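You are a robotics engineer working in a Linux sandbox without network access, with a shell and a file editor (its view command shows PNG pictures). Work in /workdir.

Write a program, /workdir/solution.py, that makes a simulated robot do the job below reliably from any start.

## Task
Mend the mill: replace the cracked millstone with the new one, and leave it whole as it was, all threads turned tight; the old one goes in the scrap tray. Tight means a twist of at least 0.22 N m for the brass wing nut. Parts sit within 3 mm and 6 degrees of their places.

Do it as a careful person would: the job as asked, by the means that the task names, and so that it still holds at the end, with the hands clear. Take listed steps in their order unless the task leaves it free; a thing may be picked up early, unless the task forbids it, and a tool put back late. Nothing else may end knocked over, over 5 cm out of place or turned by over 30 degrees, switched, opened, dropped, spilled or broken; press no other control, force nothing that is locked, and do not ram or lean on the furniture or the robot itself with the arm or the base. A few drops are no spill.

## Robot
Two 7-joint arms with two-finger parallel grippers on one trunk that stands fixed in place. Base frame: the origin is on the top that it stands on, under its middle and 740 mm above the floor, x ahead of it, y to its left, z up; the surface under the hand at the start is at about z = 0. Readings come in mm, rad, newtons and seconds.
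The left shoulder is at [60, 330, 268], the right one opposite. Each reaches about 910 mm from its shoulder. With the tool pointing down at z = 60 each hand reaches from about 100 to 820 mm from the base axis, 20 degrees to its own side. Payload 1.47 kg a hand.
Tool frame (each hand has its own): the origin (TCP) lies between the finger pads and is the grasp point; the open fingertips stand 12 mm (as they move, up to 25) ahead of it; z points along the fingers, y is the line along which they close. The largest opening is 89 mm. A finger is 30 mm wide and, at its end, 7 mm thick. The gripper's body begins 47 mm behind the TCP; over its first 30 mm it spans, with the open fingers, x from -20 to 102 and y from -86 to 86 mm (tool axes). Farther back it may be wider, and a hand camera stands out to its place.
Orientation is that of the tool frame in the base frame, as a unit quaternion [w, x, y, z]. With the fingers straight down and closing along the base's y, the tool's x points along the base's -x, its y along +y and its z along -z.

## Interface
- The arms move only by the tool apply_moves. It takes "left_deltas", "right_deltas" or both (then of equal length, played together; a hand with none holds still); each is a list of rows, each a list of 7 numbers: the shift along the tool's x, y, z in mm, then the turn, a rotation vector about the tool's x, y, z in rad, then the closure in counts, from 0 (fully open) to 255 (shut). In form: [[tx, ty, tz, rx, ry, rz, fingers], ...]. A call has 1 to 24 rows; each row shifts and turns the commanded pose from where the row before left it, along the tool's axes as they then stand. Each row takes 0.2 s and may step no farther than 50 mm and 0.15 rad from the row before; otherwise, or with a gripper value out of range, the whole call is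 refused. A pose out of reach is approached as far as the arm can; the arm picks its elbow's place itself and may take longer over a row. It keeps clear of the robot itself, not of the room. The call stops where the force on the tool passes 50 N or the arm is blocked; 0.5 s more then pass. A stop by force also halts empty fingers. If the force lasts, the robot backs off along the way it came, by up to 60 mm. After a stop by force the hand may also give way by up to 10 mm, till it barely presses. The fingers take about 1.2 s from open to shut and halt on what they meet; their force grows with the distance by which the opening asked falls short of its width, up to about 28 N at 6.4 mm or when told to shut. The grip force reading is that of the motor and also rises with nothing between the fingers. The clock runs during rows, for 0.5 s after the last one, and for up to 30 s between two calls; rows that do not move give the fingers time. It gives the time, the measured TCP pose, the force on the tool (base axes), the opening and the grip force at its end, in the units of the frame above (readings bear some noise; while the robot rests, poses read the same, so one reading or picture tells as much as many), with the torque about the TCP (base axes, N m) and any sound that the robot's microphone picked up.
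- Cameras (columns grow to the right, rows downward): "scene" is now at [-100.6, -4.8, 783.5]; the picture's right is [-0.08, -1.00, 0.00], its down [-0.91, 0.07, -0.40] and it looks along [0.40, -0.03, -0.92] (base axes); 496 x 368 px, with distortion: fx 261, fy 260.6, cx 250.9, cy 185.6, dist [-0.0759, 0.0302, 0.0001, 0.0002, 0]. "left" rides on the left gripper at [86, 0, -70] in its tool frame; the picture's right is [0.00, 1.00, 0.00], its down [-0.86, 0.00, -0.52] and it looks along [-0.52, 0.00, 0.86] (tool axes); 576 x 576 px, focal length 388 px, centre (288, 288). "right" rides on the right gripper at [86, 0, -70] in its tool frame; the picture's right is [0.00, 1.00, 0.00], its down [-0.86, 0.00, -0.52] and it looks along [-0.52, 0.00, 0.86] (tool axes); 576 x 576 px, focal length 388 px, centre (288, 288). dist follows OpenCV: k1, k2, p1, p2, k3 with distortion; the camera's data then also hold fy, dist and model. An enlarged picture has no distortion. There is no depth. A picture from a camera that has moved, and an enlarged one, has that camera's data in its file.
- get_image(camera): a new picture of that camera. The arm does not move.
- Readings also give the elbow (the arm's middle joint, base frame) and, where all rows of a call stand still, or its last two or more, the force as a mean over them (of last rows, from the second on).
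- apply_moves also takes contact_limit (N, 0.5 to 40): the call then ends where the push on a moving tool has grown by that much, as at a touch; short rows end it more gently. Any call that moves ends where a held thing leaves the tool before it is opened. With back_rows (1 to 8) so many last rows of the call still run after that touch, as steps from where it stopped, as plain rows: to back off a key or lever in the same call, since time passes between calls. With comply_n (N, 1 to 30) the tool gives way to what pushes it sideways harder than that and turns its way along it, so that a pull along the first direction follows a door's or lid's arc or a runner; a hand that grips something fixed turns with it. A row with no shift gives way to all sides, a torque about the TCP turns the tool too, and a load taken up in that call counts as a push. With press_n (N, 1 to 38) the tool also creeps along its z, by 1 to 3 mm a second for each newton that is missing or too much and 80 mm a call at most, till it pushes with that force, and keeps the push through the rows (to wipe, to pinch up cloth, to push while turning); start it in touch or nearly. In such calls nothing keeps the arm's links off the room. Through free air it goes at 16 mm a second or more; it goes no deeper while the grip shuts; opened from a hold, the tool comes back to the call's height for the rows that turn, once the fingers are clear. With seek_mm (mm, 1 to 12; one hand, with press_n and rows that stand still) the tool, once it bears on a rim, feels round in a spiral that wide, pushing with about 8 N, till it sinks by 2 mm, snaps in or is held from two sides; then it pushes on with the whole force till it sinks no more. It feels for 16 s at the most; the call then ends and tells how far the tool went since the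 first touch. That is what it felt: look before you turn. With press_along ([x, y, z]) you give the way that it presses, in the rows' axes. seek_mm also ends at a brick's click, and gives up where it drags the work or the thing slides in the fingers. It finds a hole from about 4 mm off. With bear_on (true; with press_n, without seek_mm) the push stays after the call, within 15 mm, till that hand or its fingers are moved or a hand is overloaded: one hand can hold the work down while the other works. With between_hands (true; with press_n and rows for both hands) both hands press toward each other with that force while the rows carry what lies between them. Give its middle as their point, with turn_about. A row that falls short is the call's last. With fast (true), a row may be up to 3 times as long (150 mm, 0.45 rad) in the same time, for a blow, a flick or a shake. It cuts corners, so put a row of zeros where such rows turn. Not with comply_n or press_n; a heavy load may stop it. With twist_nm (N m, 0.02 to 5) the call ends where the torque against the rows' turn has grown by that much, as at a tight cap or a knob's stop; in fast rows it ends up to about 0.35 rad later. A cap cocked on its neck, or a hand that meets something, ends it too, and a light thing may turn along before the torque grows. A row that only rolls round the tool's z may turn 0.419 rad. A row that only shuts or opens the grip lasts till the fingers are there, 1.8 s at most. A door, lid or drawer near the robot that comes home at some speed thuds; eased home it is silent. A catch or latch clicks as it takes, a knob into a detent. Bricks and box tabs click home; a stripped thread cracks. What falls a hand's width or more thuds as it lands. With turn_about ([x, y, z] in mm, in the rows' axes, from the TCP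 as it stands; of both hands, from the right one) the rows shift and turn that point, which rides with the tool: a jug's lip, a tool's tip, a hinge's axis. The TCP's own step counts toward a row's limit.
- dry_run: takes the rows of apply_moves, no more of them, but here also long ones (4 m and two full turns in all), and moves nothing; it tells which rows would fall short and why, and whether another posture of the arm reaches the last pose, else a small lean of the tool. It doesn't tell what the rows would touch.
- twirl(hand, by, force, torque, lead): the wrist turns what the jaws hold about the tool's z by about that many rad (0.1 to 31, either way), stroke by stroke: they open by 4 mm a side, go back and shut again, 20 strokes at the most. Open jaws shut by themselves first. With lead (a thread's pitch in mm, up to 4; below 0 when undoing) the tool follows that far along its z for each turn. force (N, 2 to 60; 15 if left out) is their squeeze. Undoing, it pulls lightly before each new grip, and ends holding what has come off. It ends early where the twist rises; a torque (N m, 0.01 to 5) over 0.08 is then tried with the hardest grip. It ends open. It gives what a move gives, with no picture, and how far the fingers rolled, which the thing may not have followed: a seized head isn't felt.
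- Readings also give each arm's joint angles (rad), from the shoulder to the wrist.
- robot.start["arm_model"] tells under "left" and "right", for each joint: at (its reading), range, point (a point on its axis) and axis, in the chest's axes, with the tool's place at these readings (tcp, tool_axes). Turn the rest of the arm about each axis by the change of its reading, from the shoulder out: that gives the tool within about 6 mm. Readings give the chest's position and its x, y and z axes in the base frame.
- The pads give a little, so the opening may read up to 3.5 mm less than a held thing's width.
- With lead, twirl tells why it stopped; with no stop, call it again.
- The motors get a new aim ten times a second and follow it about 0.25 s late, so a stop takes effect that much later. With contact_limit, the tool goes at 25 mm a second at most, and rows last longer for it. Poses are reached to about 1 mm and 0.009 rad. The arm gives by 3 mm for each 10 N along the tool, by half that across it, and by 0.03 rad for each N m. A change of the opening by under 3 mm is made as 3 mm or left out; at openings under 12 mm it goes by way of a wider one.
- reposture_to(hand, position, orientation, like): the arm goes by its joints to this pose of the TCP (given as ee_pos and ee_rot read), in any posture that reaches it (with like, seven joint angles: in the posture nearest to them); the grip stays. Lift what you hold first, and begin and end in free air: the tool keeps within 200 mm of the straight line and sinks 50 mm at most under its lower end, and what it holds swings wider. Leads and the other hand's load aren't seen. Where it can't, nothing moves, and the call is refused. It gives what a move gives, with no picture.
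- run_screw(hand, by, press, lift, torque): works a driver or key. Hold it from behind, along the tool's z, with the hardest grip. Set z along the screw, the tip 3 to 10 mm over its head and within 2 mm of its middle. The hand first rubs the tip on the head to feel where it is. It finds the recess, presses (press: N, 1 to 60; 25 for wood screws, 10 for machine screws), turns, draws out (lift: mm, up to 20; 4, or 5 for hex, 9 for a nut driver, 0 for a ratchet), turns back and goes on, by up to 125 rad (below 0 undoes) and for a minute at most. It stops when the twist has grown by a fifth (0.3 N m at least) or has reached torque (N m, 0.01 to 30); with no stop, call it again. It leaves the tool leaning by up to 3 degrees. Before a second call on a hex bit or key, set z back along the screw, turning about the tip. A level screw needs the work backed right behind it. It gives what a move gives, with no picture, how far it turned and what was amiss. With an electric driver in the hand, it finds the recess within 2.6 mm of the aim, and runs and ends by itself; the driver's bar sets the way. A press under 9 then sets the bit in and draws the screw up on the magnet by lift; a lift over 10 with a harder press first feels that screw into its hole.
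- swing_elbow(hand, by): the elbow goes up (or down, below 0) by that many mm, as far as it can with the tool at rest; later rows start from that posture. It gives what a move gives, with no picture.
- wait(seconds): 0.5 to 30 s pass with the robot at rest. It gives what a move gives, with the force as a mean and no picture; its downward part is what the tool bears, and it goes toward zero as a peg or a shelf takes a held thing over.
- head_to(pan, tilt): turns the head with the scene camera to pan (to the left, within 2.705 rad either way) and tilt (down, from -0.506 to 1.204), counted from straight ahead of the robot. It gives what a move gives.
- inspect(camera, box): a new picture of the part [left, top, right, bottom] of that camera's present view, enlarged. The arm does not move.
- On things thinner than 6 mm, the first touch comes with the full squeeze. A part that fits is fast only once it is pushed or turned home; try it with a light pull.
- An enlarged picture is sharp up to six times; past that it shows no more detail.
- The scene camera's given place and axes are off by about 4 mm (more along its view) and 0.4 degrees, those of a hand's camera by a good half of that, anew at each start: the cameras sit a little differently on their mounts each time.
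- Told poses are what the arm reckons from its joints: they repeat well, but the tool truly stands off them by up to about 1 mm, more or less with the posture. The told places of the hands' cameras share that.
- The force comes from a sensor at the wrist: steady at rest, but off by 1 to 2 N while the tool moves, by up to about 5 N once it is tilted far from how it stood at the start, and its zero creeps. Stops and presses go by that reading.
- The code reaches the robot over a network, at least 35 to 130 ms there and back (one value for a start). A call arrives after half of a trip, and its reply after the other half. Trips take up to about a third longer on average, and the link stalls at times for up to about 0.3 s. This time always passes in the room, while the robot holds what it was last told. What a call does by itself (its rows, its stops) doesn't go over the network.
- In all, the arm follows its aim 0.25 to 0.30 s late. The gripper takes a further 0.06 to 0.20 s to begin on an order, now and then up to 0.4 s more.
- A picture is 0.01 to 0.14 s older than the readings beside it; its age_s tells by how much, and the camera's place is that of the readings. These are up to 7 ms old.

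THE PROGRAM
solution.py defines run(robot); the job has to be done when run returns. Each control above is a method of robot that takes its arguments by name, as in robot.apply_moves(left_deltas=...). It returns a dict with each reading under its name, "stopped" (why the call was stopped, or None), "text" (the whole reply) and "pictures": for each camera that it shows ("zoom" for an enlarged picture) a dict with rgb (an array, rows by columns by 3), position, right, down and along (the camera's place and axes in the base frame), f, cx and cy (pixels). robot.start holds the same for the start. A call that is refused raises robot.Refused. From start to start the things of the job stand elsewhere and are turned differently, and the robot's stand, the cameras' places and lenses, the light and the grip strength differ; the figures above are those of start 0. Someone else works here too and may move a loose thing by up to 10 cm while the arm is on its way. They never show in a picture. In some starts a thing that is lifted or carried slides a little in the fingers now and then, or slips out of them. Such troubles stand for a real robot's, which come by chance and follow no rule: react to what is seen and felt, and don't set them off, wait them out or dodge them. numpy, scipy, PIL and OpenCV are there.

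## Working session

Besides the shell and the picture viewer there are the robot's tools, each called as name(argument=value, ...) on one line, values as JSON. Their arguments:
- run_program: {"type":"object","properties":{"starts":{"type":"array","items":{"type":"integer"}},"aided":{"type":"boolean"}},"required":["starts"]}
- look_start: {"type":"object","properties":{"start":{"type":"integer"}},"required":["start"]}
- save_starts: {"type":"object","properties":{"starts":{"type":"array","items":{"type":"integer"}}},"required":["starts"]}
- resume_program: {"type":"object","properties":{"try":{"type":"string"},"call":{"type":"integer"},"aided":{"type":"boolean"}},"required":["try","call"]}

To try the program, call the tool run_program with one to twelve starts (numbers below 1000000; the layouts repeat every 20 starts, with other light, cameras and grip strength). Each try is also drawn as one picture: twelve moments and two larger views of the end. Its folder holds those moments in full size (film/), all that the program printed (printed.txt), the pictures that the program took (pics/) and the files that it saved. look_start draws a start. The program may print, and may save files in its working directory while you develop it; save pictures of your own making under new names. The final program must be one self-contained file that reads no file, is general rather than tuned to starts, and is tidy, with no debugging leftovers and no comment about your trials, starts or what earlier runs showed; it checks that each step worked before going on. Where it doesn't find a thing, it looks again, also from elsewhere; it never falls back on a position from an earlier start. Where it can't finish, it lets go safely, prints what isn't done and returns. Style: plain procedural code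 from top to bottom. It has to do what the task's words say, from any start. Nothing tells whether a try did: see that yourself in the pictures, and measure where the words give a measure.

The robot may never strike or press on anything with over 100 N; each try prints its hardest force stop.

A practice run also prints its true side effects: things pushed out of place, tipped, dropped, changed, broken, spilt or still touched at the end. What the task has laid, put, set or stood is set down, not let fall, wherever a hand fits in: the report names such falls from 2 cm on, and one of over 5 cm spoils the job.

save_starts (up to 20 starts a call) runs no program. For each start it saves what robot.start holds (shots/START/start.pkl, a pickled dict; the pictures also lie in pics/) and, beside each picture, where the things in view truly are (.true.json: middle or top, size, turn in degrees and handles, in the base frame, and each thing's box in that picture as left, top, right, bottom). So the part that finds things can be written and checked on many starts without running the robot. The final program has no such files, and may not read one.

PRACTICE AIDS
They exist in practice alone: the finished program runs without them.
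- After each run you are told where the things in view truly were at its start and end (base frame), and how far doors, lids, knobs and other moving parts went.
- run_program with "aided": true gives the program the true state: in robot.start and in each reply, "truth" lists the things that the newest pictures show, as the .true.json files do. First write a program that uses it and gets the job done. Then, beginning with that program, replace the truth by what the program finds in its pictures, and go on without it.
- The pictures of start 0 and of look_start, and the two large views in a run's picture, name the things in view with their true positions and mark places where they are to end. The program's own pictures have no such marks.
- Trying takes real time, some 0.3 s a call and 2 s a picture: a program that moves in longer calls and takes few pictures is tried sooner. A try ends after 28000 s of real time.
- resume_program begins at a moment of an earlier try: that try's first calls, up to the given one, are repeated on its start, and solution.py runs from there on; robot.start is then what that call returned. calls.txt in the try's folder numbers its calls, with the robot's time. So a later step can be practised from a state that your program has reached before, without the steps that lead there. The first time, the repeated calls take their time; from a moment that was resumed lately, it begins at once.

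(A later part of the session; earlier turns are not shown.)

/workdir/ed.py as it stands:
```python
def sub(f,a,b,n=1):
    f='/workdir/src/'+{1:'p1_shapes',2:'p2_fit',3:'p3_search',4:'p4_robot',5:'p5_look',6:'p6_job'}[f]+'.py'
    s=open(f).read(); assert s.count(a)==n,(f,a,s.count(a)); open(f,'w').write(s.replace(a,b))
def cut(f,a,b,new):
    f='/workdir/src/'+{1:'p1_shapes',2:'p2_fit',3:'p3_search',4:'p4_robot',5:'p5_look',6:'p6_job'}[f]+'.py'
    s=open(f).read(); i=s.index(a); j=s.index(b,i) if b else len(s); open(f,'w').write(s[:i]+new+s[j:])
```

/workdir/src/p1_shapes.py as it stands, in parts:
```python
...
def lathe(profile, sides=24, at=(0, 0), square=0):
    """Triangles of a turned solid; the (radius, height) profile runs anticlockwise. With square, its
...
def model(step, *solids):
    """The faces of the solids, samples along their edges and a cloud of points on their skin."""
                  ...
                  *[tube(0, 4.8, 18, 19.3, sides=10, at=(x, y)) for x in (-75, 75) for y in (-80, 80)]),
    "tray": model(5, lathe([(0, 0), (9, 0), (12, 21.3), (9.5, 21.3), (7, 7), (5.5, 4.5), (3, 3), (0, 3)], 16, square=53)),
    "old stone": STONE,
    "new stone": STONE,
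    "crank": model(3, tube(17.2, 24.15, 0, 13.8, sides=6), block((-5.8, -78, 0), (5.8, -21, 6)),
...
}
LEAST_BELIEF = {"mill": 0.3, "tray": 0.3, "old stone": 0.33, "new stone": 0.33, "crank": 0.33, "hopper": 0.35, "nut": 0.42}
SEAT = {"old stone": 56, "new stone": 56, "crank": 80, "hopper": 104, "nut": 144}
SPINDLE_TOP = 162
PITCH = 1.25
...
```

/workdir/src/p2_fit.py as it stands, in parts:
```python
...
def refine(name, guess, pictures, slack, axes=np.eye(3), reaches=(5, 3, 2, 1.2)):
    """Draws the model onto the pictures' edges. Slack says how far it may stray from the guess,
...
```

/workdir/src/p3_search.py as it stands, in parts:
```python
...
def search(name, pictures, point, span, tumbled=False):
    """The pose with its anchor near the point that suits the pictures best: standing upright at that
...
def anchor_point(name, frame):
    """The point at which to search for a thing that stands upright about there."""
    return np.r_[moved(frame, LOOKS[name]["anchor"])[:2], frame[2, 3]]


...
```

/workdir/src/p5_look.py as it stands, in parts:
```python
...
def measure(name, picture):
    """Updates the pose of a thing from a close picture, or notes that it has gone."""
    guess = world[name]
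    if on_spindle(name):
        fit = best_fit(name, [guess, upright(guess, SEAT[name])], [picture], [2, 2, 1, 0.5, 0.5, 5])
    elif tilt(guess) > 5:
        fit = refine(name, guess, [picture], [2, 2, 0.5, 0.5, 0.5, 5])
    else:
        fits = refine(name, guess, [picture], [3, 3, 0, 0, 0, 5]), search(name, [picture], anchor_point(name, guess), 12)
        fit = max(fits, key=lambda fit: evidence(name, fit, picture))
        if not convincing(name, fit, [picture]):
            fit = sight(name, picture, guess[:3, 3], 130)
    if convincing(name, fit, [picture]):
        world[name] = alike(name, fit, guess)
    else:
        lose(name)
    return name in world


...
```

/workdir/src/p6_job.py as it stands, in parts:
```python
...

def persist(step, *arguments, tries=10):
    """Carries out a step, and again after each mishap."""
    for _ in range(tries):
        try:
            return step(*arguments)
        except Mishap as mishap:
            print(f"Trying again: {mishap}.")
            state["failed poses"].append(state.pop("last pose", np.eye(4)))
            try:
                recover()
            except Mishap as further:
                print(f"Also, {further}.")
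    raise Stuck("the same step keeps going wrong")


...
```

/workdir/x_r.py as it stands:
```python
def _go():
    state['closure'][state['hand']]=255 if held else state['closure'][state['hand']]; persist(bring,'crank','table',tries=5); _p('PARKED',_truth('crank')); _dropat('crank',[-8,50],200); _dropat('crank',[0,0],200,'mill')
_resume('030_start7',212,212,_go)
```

```bash
cd /workdir && sed -n 50,80p src/p6_job.py; cat mk.sh mkx.sh sl.sh; awk 'length>120{print FILENAME": "FNR": "length}' src/*.py
```

```text
def makeshift_grips(name):
    """Grips on a fallen part, the best being those from which the hand can lean it back to upright."""
    for point, line, width, opening, penalty in PINCHES.get(name, []):
        for side, lean, share, depth in itertools.product((0, 180), (-24, 0, 24), (0, 0.5, 1), (16, 10, 5)):
            across = world[name][:3, :3] @ spin("z", line + side)[:, 0]
            slope = np.degrees(np.arcsin(across[2]))
            frame = pose(moved(world[name], point), spin("ZXY", [heading(across) - 90, share * slope, 180 + lean]))
            frame = off_table(frame @ pose([lean / 3, 0, depth - reach_of_tips(width)]), width)
            contacts = moved(inv(frame), moved(world[name], point) + np.outer([-0.5, 0.5], across) * width)
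            bite, askew = reach_of_tips(width) - contacts[:, 2].max(), abs(slope) * (1 - share)
            needed = lean_of(inv(world[name]) @ frame)
            short = abs(needed - np.clip(needed, *LEANS))
            cost = short / 4 + (abs(lean) + abs(needed)) / 60 + askew / 3 + abs(slope) / 10 + penalty
            if bite > 1 and askew < 22 and tilt(frame) > 140:
                yield cost + 5 / bite, frame, (width, opening)


def finger_blocks(sizes):
    """The room that the fingers take up between the part's width and the opening."""
    return np.concatenate([hand_blocks(sizes[0] + 6), hand_blocks(sizes[1])])


def choose_grip(name):
    """Picks the hand and the grip; gives the tool pose, the part's width and the opening."""
    for hand in ("left", "right"):
        use(hand)
        unwind()
        for grips in (proper_grips,) if on_spindle(name) else (proper_grips, makeshift_grips):
            goal, sizes = best_pose(grips(name), finger_blocks)
#!/bin/bash
# mk.sh [dev] [extra.py]
cd /workdir
cat src/p[1-9]_*.py > solution.py
[ "$1" = dev ] && cat devlog.py $2 >> solution.py
python -c "import solution" && rm -f log.txt; wc -l solution.py
#!/bin/bash
# mkx.sh folder snap 'body line; body line'
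cd /workdir
( cat x_base.py; echo "def _go():"; echo "    state['closure'][state['hand']]=255 if held else state['closure'][state['hand']]; $3"; echo "_resume('$1',$2,$2,_go)" ) > x_r.py
./mk.sh dev x_r.py
#!/bin/bash
# short log
grep -v "   at \|text:\|feel\|tumble\|!! take\|roll \|   mill \|   load" /workdir/runs/$1/log.txt | sed -E 's/ F \[.*//' | cut -c1-160
src/p1_shapes.py: 134: 122
src/p1_shapes.py: 165: 123
src/p5_look.py: 122: 121
```

```bash
cd /workdir && cat devlog.py; ls runs | tail -30
```

```text
# ================= dev instrumentation =================
import time as _time, pickle as _pickle, sys as _sys
np.set_printoptions(precision=1,suppress=True,linewidth=200)
_T={};_TN={'nut':'brass wing nut','hopper':'mill hopper','old stone':'cracked millstone','new stone':'new millstone','crank':'mill crank','tray':'scrap tray'}
_C={'nut':[0,0,11.5],'hopper':[0,0,20],'old stone':[0,0,24],'new stone':[0,0,24],'crank':[0,-5.3,29],'tray':[0,0,11]}
_T0=_time.time();_LIMIT=[3000];_n=[0];_LOG=open('log.txt','w')
def _p(*a): print('%5.0f #%d'%(state['readings']['clock'],_n[0]),*a,file=_LOG,flush=True)
def _s(T): return 'None' if T is None else '(%.1f %.1f %.1f) yaw %.1f tilt %.1f'%(*T[:3,3],heading(T[:3,0]),tilt(T))
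def _e(name,T):
    t=_T.get(_TN.get(name))
    if t is None or T is None: return ''
    return 'err %s true yaw %.0f tilt %.0f'%(moved(T,_C[name])-t['centre'],t['yaw']+90,t['tilt'])
def _tl(): return 'tool (%.1f %.1f %.1f) yaw %.1f wr %.0f w %.1f F %s Tz %.2f j %s'%(*tool()[:3,3],yaw_of(tool()),wrist(),reading('grip_width'),reading('wrist_force'),reading('torque')[2],np.array(reading('joint angles')[:6]))
class _Rob:
    def __init__(s,r): s.r=r;s.start=r.start;s.Refused=r.Refused
    def __getattr__(s,k):
        def f(**a):
            if _time.time()-_T0>_LIMIT[0]: raise RuntimeError('watchdog')
            r=getattr(s.r,k)(**a);_n[0]+=1
            for o in r.get('truth',[]):
                if 'centre' in o: _T[o['name']]=o
            ex=[l[:200] for l in r['text'].split('\n') if l and not l.startswith(('left','right','chest','head','clock','stopped in row','taken','every row','stops so far'))]
            if ex and k!='inspect': _p('      text:',k,ex[:2])
            if r['stopped'] and 'as much as was asked' not in r['stopped']: _p('      STOP',r['stopped'][:150])
            return r
        return f
def _wrap(n,after):
    f=globals()[n]
    def g(*a,**k):
        try: r=f(*a,**k)
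        except Exception as e: _p('   !!',n,type(e).__name__,e,_tl());raise
        after(r,*a,**k);return r
    globals()[n]=g
_last=[None]
def _once(T): o=_last[0] is not T;_last[0]=T;return o
_wrap('convincing',lambda r,n,T,P:_once(T) and _p('   conv',n,len(P),_s(T),'a %.2f k %.2f'%(agreement(n,T,P),colour_share(n,T,P)) if T is not None else '',r,_e(n,T)))
_wrap('calibrate',lambda r:_p('CAL',state['hand'],state['camera error'][state['hand']][:3],(state['camera error'][state['hand']][3:]*573).round()/10,_s(world['mill']),['%.2f'%agreement('mill',world['mill'],[p]) for p in r]))
_wrap('feel_to',lambda r,g,f,**k:_p('   feel',g[:3,3],f,'hit' if r else '',_tl()))
_wrap('follow',lambda r,F,s:_p('   at',tool()[:3,3]-F[-1][:3,3],_tl()))
_wrap('roll',lambda r,*a,**k:(r or abs(a[0])<6) and _p('   roll %.0f'%a[0],r,_tl()))
_wrap('close_on',lambda r,n,w:_p('   closed',n,_tl()))
_wrap('measure_load',lambda r,p:[_p('   load',n,T[:3,3],np.degrees(np.arccos(-T[2,2])).round(1),'%.1f'%heading(T[:3,0])) for n,T in held.items()])
_wrap('move_mill',lambda r,T:state['hand'] in state['camera error'] and _p('   mill',_s(T)))
_wrap('take',lambda r,n:_p('TAKEN',n,state['hand']))
_wrap('let_go',lambda r,n,h:_p('LETGO',n))
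_wrap('recover',lambda r:_p('RECOVER'))
_wrap('examine',lambda r,n,p:_p('EXAMINE',n,p,r,_s(world.get(n)),_e(n,world.get(n))))
_wrap('search',lambda r,n,P,p,s,tumbled=False:tumbled and _p('   tumble',n,len(P),p,_s(r),'b %.2f'%belief(n,r,P),_e(n,r)))
def _snap():
    _pickle.dump((_n[0],{k:v for k,v in state.items() if k not in('robot','readings')},world,last_seen,held),open('snap_%03d.pkl'%_n[0],'wb'))
_wrap('take',lambda r,n:_snap());_wrap('let_go',lambda r,n,h:_snap());_wrap('survey',lambda r:_snap())
def _restore(robot,f):
    n,s,w,l,h=_pickle.load(open(f,'rb'));_n[0]=n;state.update(s);state.update(robot=robot,readings=robot.start)
    for a,b in ((world,w),(last_seen,l),(held,h)): a.clear();a.update(b)
_run=run
def run(robot):
    t=_time.time();c=_time.process_time();globals()['_T0']=t
    if '_setup' in globals(): _setup()
    try: _run(_Rob(robot))
    finally: print('real %.0f cpu %.0f'%(_time.time()-t,_time.process_time()-c))
def _resume(folder,snap,callno,go):
    global run
    def run(robot):
        r=_Rob(robot);_restore(r,'/workdir/runs/%s/snap_%03d.pkl'%(folder,snap));_n[0]=callno
        state.setdefault('mill as seen',{'left':world['mill']});state.setdefault('failed poses',[])
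        st=_pickle.load(open('/workdir/shots/%d/start.pkl'%(int(folder.split('start')[1])%20),'rb'))
        r.start={**robot.start,'pictures':st['pictures']}
        t=_time.time();globals()['_T0']=t;_LIMIT[0]=1300
        try: go()
        except (Stuck,RuntimeError) as e: print('STUCK',e)
        print('real %.0f'%(_time.time()-t))
def _steps(k):
    for _,*step in STEPS[k:]: persist(*step)
def _truth(n):
    t=_T.get(_TN[n]);return None if t is None else (t['centre'],t['yaw'],t['tilt'])
def _drop(name,h,lean,spot=None):
    persist(lambda:name in held or take(name),tries=3)
    spot=free_spots(name)[0][1] if spot is None else spot
    travel(pointing_down([*spot,h],bearing(pose([*spot,0]))+180,lean))
    follow([at_height(tool(),h)],20);_snap()
    set_jaws(88);lose(name);_p('DROPPED',name,spot,h,lean)
    recover();persist(find,name);_p('FOUND',name,_s(world[name]),_truth(name));_snap()
    persist(bring,name,'table',tries=5);_p('PARKED',name,_s(world[name]),_truth(name))
def _bp(r,o,b):
    if r[0] is not None: _p('   best',r[0][:3,3],'yaw %.0f wrist_at %.0f lean %.0f tilt %.0f'%(yaw_of(r[0]),wrist_at(r[0]),lean_of(r[0]),tilt(r[0])),r[1] if isinstance(r[1],tuple) else '')
    else: _p('   best NONE')
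_wrap('best_pose',_bp)
_L0={}
_call=call
def call(control,**a):
    r=_call(control,**a)
    for o in r.get('truth',[]):
        if o['name'] not in _TN.values() or o['name']=='scrap tray':
            c=np.array(o.get('centre',o.get('top')),float);k=(o['name'],'centre' in o,round(c[0]/90) if 'jar' in o['name'] else 0,round(c[1]/90) if 'jar' in o['name'] else 0)
            if k in _L0 and norm(c-_L0[k])>1.5 and 'centre' in o: _p('   !!MOVED',o['name'],_L0[k],c)
            _L0[k]=c
    return r
_wrap('unwind',lambda r:reading('ee_pos')[2]>415 and _p('   unwound?',_tl()))

def _dropat(name,off,h,dest='table'):
    persist(lambda:name in held or take(name),tries=3)
    if norm(tool()[:2,3]-world['mill'][:2,3]-off)>40: travel(pose([*(world['mill'][:2,3]+off),h],tool()[:3,:3]))
    follow([pose([*(world['mill'][:2,3]+off),h],tool()[:3,:3])],20);_snap()
    set_jaws(88);lose(name);_p('DROPPED',name,off,h);recover()
    persist(bring,name,dest,tries=6);_p('PARKED',name,_s(world[name]),_truth(name))
016_start0
017_start0
017_start2
018_start3
018_start8
019_start3
020_start3
021_start3
022_start3
023_start3
024_start13
024_start3
024_start4
024_start5
024_start6
024_start7
025_start7
026_start1
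026_start10
026_start11
026_start12
026_start15
026_start18
026_start8
026_start9
027_start7
028_start7
029_start7
030_start7
031_start7
```

```bash
cd /workdir && cat > e1.py <<'EOF'
from ed import *
sub(1,'''    "tray": model(5, lathe([(0, 0), (9, 0), (12, 21.3), (9.5, 21.3), (7, 7), (5.5, 4.5), (3, 3), (0, 3)], 16, square=53)),
''','''    "tray": model(5, lathe([(0, 0), (9, 0), (12, 21.3), (9.5, 21.3), (7, 7), (5.5, 4.5), (3, 3), (0, 3)], 16,
                           square=53)),
''')
sub(1,'''LEAST_BELIEF = {"mill": 0.3, "tray": 0.3, "old stone": 0.33, "new stone": 0.33, "crank": 0.33, "hopper": 0.35, "nut": 0.42}
''','''LEAST_BELIEF = {"mill": 0.3, "tray": 0.3, "old stone": 0.33, "new stone": 0.33, "crank": 0.33, "hopper": 0.35,
                "nut": 0.42}
''')
sub(5,'''        fits = refine(name, guess, [picture], [3, 3, 0, 0, 0, 5]), search(name, [picture], anchor_point(name, guess), 12)
''','''        fits = [refine(name, guess, [picture], [3, 3, 0, 0, 0, 5]),
                search(name, [picture], anchor_point(name, guess), 12)]
''')
sub(6,'def persist(step, *arguments, tries=10):','def persist(step, *arguments, tries=16):')
EOF
python e1.py && ./mk.sh dev; ./sl.sh 031_start7 | head -150
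```

```text
1556 solution.py
  392 #224 EXAMINE crank [339.4 439.2  18. ] True (394.4 407.5 41.5) yaw -118.2 tilt 167.2 err [-1.  -1.9  0.3] true yaw 63 tilt 169
  392 #224    best NONE
  392 #225    best [393.7 407.4  50.3] yaw -237 wrist_at -71 lean -24 tilt 156 (42, 62)
  429 #228    conv crank 1 (394.2 407.2 39.8) yaw -118.0 tilt 168.8 a 0.64 k 0.85 True err [-1.5 -1.3 -1.6] true yaw 63 tilt 169
  433 #231    conv crank 1 (394.8 406.0 40.8) yaw -117.9 tilt 168.7 a 0.71 k 0.74 True err [-0.8 -2.4 -0.6] true yaw 63 tilt 169
  436 #233    closed crank tool (394.4 405.8 49.7) yaw -237.4 wr -27 w 42.4
  436 #234       STOP stopped in row 5 (left hand): the held thing left the tool; the commanded pose is now the measured one
  438 #234    !! follow Mishap the crank slipped out of the fingers tool (394.3 406.2 79.9) yaw -237.5 wr -32 w 23.1
  442 #236 RECOVER
  457 #248 EXAMINE crank [339.3 436.   18. ] True (393.5 407.4 40.1) yaw -118.1 tilt 167.7 err [-0.6 -2.2 -1.1] true yaw 62 tilt 169
  457 #248    best NONE
  457 #249    best [393.  408.4  48.9] yaw -179 wrist_at -12 lean -24 tilt 155 (42, 62)
  487 #251    conv crank 1 (393.1 407.8 39.1) yaw -117.5 tilt 168.4 a 0.63 k 0.80 True err [-1.1 -1.2 -2.2] true yaw 62 tilt 169
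  491 #254    conv crank 1 (394.0 407.6 40.5) yaw -117.8 tilt 168.8 a 0.70 k 0.67 True err [-0.2 -1.1 -0.9] true yaw 62 tilt 169
  494 #256    closed crank tool (393.7 408.4 49.3) yaw -178.2 wr -5 w 42.0
  495 #257 TAKEN crank left
  495 #258    best [395.6 418.   51.1] yaw -80 wrist_at 85 lean -7 tilt 141 
  495 #259       STOP stopped in row 4 (left hand): the held thing left the tool; the commanded pose is now the measured one
  499 #259    !! follow Mishap the crank slipped out of the fingers tool (393.9 408.0 153.5) yaw -176.7 wr -10 w 20.0
  502 #261 RECOVER
  518 #273 EXAMINE crank [338.9 437.7  18. ] True (394.4 404.5 40.7) yaw -121.3 tilt 167.2 err [-0.4 -1.  -0.5] true yaw 59 tilt 168
  518 #273    best NONE
  518 #274    best [394.1 405.3  49.5] yaw -182 wrist_at -15 lean -24 tilt 155 (42, 62)
  552 #276    conv crank 1 (394.1 404.3 39.3) yaw -120.8 tilt 168.2 a 0.61 k 0.79 True err [-0.9 -0.6 -2. ] true yaw 59 tilt 168
  556 #279    conv crank 1 (395.1 404.2 40.4) yaw -121.1 tilt 168.5 a 0.71 k 0.76 True err [-0.1 -0.5 -1. ] true yaw 59 tilt 168
  559 #281    closed crank tool (394.6 404.6 49.5) yaw -181.7 wr -2 w 42.0
  561 #282 TAKEN crank left
  561 #283    best [383.9 422.2  49.7] yaw -259 wrist_at -95 lean -7 tilt 139 
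  568 #285    conv crank 1 (387.5 419.4 188.3) yaw 150.2 tilt 130.6 a 0.65 k 0.78 True err [-1.1 -1.2 -0.6] true yaw -30 tilt 131
  578 #290    conv crank 1 (392.0 424.4 0.0) yaw 143.1 tilt 0.0 a 0.17 k 0.39 False err [-5.9 22.6 12. ] true yaw -32 tilt 113
  578 #290    conv crank 1 (391.2 425.3 0.0) yaw -33.1 tilt 0.0 a 0.20 k 0.43 False err [-12.7  14.8  12. ] true yaw -32 tilt 113
  578 #290 LETGO crank
  582 #292 RECOVER
  596 #304 EXAMINE crank [386.1 422.3  18. ] True (381.5 424.4 27.3) yaw 152.9 tilt 112.3 err [ 0.1 -0.7 -0.5] true yaw -32 tilt 113
  596 #304    best NONE
  596 #305    best [361.  336.8  28.5] yaw -212 wrist_at -34 lean -24 tilt 156 (22, 44)
  627 #307    conv crank 1 (382.3 423.7 27.2) yaw 152.6 tilt 113.4 a 0.66 k 0.43 True err [ 0.8 -1.3 -1.1] true yaw -32 tilt 113
  631 #310    conv crank 1 (382.5 423.7 27.9) yaw 152.1 tilt 113.3 a 0.71 k 0.14 True err [ 0.9 -1.4 -0.4] true yaw -32 tilt 113
  633 #312    closed crank tool (363.1 337.1 29.8) yaw -212.4 wr -20 w 22.8
  634 #313 TAKEN crank left
  634 #314    best [593.5 361.4  39.7] yaw -90 wrist_at 87 lean 64 tilt 116 
  634 #315       STOP stopped in row 14 (left hand): the held thing left the tool; the commanded pose is now the measured one
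  640 #315    !! follow Mishap the crank slipped out of the fingers tool (534.9 353.5 170.0) yaw -120.5 wr 48 w 0.0
  643 #317 RECOVER
  659 #329 EXAMINE crank [414.9 462.6  18. ] True (472.6 426.1 27.1) yaw -106.9 tilt 112.7 err [-0.2 -1.1 -0.9] true yaw 68 tilt 113
  659 #329    best NONE
  659 #330    best [562.6 422.2  28.4] yaw -112 wrist_at 58 lean -24 tilt 156 (22, 44)
  684 #332    conv crank 1 (473.1 427.3 26.6) yaw -106.1 tilt 112.6 a 0.66 k 0.44 True err [ 0.3  0.  -1.3] true yaw 68 tilt 113
  689 #335    conv crank 1 (472.8 427.1 27.6) yaw -106.9 tilt 113.1 a 0.72 k 0.57 True err [ 0.  -0.3 -0.6] true yaw 68 tilt 113
  692 #337    closed crank tool (562.6 423.0 29.7) yaw -111.9 wr 27 w 22.8
  693 #338 TAKEN crank left
  693 #339    best [594.9 401.6  39.2] yaw -90 wrist_at 82 lean 65 tilt 115 
  703 #342    conv crank 1 (510.3 400.3 50.4) yaw 88.7 tilt 21.1 a 0.77 k 0.60 True err [-1.  -3.4 -0.4] true yaw 89 tilt 21
  709 #347    conv crank 1 (510.6 401.2 0.0) yaw 87.9 tilt 0.0 a 0.03 k 0.00 False err [-0.2 -9.   0. ] true yaw 95 tilt 0
  709 #347    conv crank 1 None  False 
  709 #347 LETGO crank
  713 #349 RECOVER
```

run_program(starts=[14,16,17,19,38,28], aided=true)

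```text
start 14: the program ran to its end; ended at 1328 s after 609 calls; force stops 0; side effects: none; picture: runs/032_start14/film.png
truly, at the start (base frame, mm): new millstone middle [142.0, -87.0, 24.0], turned -26.0 degrees; mill crank middle [330.0, 5.0, 109.0], turned -90.0 degrees; mill hopper middle [330.0, 10.0, 124.0], turned -90.0 degrees; brass wing nut middle [330.0, 10.0, 155.0], turned -90.0 degrees; cracked millstone middle [330.0, 10.0, 80.0], turned -90.0 degrees; scrap tray top [300.0, 220.0, 4.0], turned -90.0 degrees; scrap tray middle [300.0, 220.0, 11.0], turned -90.0 degrees; corn mill leaflet middle [587.0, -232.0, 133.0], turned -101.0 degrees
truly, at the end (base frame, mm): new millstone middle [330.0, 10.0, 80.0], turned -30.0 degrees; mill crank middle [329.0, 4.0, 109.0], turned -90.0 degrees; mill hopper middle [330.0, 10.0, 124.0], turned 13.0 degrees; brass wing nut middle [330.0, 10.0, 155.0], turned -119.0 degrees; cracked millstone middle [304.0, 220.0, 28.0], turned -90.0 degrees; scrap tray top [300.0, 220.0, 4.0], turned -90.0 degrees; corn mill leaflet middle [587.0, -232.0, 133.0], turned -101.0 degrees; canning jar middle [520.0, 610.0, 63.0], turned -104.0 degrees
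Trying again: the views of the mill do not agree.
Trying again: the old stone slipped out of the fingers.
Trying again: the crank is not to be found.
Trying again: the hopper slipped out of the fingers.
Trying again: the hopper slipped out of the fingers.
Trying again: the hopper slipped out of the fingers.
The mill is mended and the cracked stone is in the scrap tray.
real 2937 cpu 884

start 16: the program ran to its end; ended at 543 s after 320 calls; force stops 0; side effects: none; picture: runs/032_start16/film.png
truly, at the start (base frame, mm): new millstone middle [256.0, -226.0, 24.0], turned -9.0 degrees; mill crank middle [280.0, 5.0, 109.0], turned -90.0 degrees; mill hopper middle [280.0, 10.0, 124.0], turned -90.0 degrees; brass wing nut middle [280.0, 10.0, 155.0], turned -90.0 degrees; cracked millstone middle [280.0, 10.0, 80.0], turned -90.0 degrees; scrap tray top [250.0, 220.0, 4.0], turned -90.0 degrees; corn mill leaflet middle [551.0, -235.0, 133.0], turned -108.0 degrees
truly, at the end (base frame, mm): new millstone middle [280.0, 10.0, 80.0], turned -30.0 degrees; mill crank middle [280.0, 4.0, 109.0], turned -90.0 degrees; mill hopper middle [280.0, 10.0, 124.0], turned -90.0 degrees; brass wing nut middle [280.0, 10.0, 155.0], turned -123.0 degrees; cracked millstone middle [249.0, 219.0, 28.0], turned -89.0 degrees; scrap tray top [250.0, 220.0, 4.0], turned -90.0 degrees; corn mill leaflet middle [551.0, -235.0, 133.0], turned -108.0 degrees; canning jar middle [470.0, 610.0, 63.0], turned -104.0 degrees; canning jar middle [650.0, 410.0, 84.0], turned -76.0 degrees; canning jar middle [610.0, 530.0, 63.0], turned -90.0 degrees
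The mill is mended and the cracked stone is in the scrap tray.
real 1123 cpu 21

start 17: the program ran to its end; ended at 535 s after 321 calls; force stops 0; side effects: none; picture: runs/032_start17/film.png
truly, at the start (base frame, mm): new millstone middle [341.0, -200.0, 24.0], turned 102.0 degrees; mill crank middle [280.0, 55.0, 109.0], turned -90.0 degrees; mill hopper middle [280.0, 60.0, 124.0], turned -90.0 degrees; brass wing nut middle [280.0, 60.0, 155.0], turned -90.0 degrees; cracked millstone middle [280.0, 60.0, 80.0], turned -90.0 degrees; scrap tray top [250.0, 270.0, 4.0], turned -90.0 degrees; scrap tray middle [250.0, 270.0, 11.0], turned -90.0 degrees; corn mill leaflet middle [532.0, -239.0, 133.0], turned -90.0 degrees
truly, at the end (base frame, mm): new millstone middle [280.0, 60.0, 80.0], turned -149.0 degrees; mill crank middle [281.0, 54.0, 109.0], turned -87.0 degrees; mill hopper middle [280.0, 60.0, 124.0], turned -90.0 degrees; brass wing nut middle [280.0, 60.0, 155.0], turned -130.0 degrees; cracked millstone middle [250.0, 269.0, 28.0], turned -90.0 degrees; scrap tray top [250.0, 270.0, 4.0], turned -90.0 degrees; corn mill leaflet middle [532.0, -239.0, 133.0], turned -90.0 degrees; canning jar middle [470.0, 660.0, 63.0], turned -104.0 degrees; canning jar middle [650.0, 460.0, 84.0], turned -76.0 degrees; canning jar middle [610.0, 580.0, 63.0], turned -90.0 degrees
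The mill is mended and the cracked stone is in the scrap tray.
real 1121 cpu 22

start 19: the program ran to its end; ended at 527 s after 316 calls; force stops 0; side effects: none; picture: runs/032_start19/film.png
truly, at the start (base frame, mm): new millstone middle [365.0, -197.0, 24.0], turned 117.0 degrees; mill crank middle [280.0, -45.0, 109.0], turned -90.0 degrees; mill hopper middle [280.0, -40.0, 124.0], turned -90.0 degrees; brass wing nut middle [280.0, -40.0, 155.0], turned -90.0 degrees; cracked millstone middle [280.0, -40.0, 80.0], turned -90.0 degrees; scrap tray top [250.0, 170.0, 4.0], turned -90.0 degrees; corn mill leaflet middle [570.0, -334.0, 133.0], turned -84.0 degrees
truly, at the end (base frame, mm): new millstone middle [279.0, -40.0, 80.0], turned -150.0 degrees; mill crank middle [280.0, -46.0, 109.0], turned -91.0 degrees; mill hopper middle [280.0, -40.0, 124.0], turned -90.0 degrees; brass wing nut middle [280.0, -40.0, 155.0], turned -118.0 degrees; cracked millstone middle [248.0, 173.0, 28.0], turned -89.0 degrees; scrap tray top [250.0, 170.0, 4.0], turned -90.0 degrees; corn mill leaflet middle [570.0, -334.0, 133.0], turned -84.0 degrees; canning jar middle [470.0, 560.0, 63.0], turned -104.0 degrees; canning jar middle [650.0, 360.0, 84.0], turned -76.0 degrees; canning jar middle [610.0, 480.0, 63.0], turned -90.0 degrees
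The mill is mended and the cracked stone is in the scrap tray.
real 1081 cpu 23

start 38: the program ran to its end; ended at 523 s after 321 calls; force stops 0; side effects: none; picture: runs/032_start38/film.png
truly, at the start (base frame, mm): new millstone middle [162.0, -253.0, 24.0], turned 96.0 degrees; mill crank middle [280.0, -45.0, 109.0], turned -90.0 degrees; mill hopper middle [280.0, -40.0, 124.0], turned -90.0 degrees; brass wing nut middle [280.0, -40.0, 155.0], turned -90.0 degrees; cracked millstone middle [280.0, -40.0, 80.0], turned -90.0 degrees; scrap tray top [250.0, 170.0, 4.0], turned -90.0 degrees; corn mill leaflet middle [572.0, -250.0, 133.0], turned -87.0 degrees; scrap tray middle [250.0, 170.0, 11.0], turned -90.0 degrees
truly, at the end (base frame, mm): new millstone middle [280.0, -39.0, 80.0], turned 29.0 degrees; mill crank middle [280.0, -44.0, 109.0], turned -90.0 degrees; mill hopper middle [280.0, -40.0, 124.0], turned -90.0 degrees; brass wing nut middle [280.0, -40.0, 155.0], turned -111.0 degrees; cracked millstone middle [250.0, 170.0, 28.0], turned -89.0 degrees; scrap tray top [250.0, 170.0, 4.0], turned -90.0 degrees; canning jar middle [470.0, 560.0, 63.0], turned -104.0 degrees; corn mill leaflet middle [572.0, -250.0, 133.0], turned -87.0 degrees; canning jar middle [650.0, 360.0, 84.0], turned -76.0 degrees; canning jar middle [610.0, 480.0, 63.0], turned -90.0 degrees
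The mill is mended and the cracked stone is in the scrap tray.
real 1073 cpu 21

start 28: the program ran to its end; ended at 576 s after 354 calls; force stops 0; side effects: none; picture: runs/032_start28/film.png
truly, at the start (base frame, mm): new millstone middle [217.0, -140.0, 24.0], turned -99.0 degrees; mill crank middle [280.0, 55.0, 109.0], turned -90.0 degrees; mill hopper middle [280.0, 60.0, 124.0], turned -90.0 degrees; brass wing nut middle [280.0, 60.0, 155.0], turned -90.0 degrees; cracked millstone middle [280.0, 60.0, 80.0], turned -90.0 degrees; scrap tray top [250.0, 270.0, 4.0], turned -90.0 degrees; scrap tray middle [250.0, 270.0, 11.0], turned -90.0 degrees; corn mill leaflet middle [524.0, -51.0, 133.0], turned -79.0 degrees; canning jar middle [650.0, 460.0, 84.0], turned -76.0 degrees
truly, at the end (base frame, mm): new millstone middle [280.0, 60.0, 80.0], turned -150.0 degrees; mill crank middle [281.0, 54.0, 109.0], turned -90.0 degrees; mill hopper middle [280.0, 60.0, 124.0], turned -90.0 degrees; brass wing nut middle [280.0, 60.0, 155.0], turned -121.0 degrees; cracked millstone middle [250.0, 270.0, 28.0], turned -89.0 degrees; scrap tray top [250.0, 270.0, 4.0], turned -90.0 degrees; canning jar middle [470.0, 660.0, 63.0], turned -104.0 degrees; canning jar middle [650.0, 460.0, 84.0], turned -76.0 degrees; canning jar middle [610.0, 580.0, 63.0], turned -90.0 degrees
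Trying again: the new stone slipped out of the fingers.
The mill is mended and the cracked stone is in the scrap tray.
real 1138 cpu 22
```

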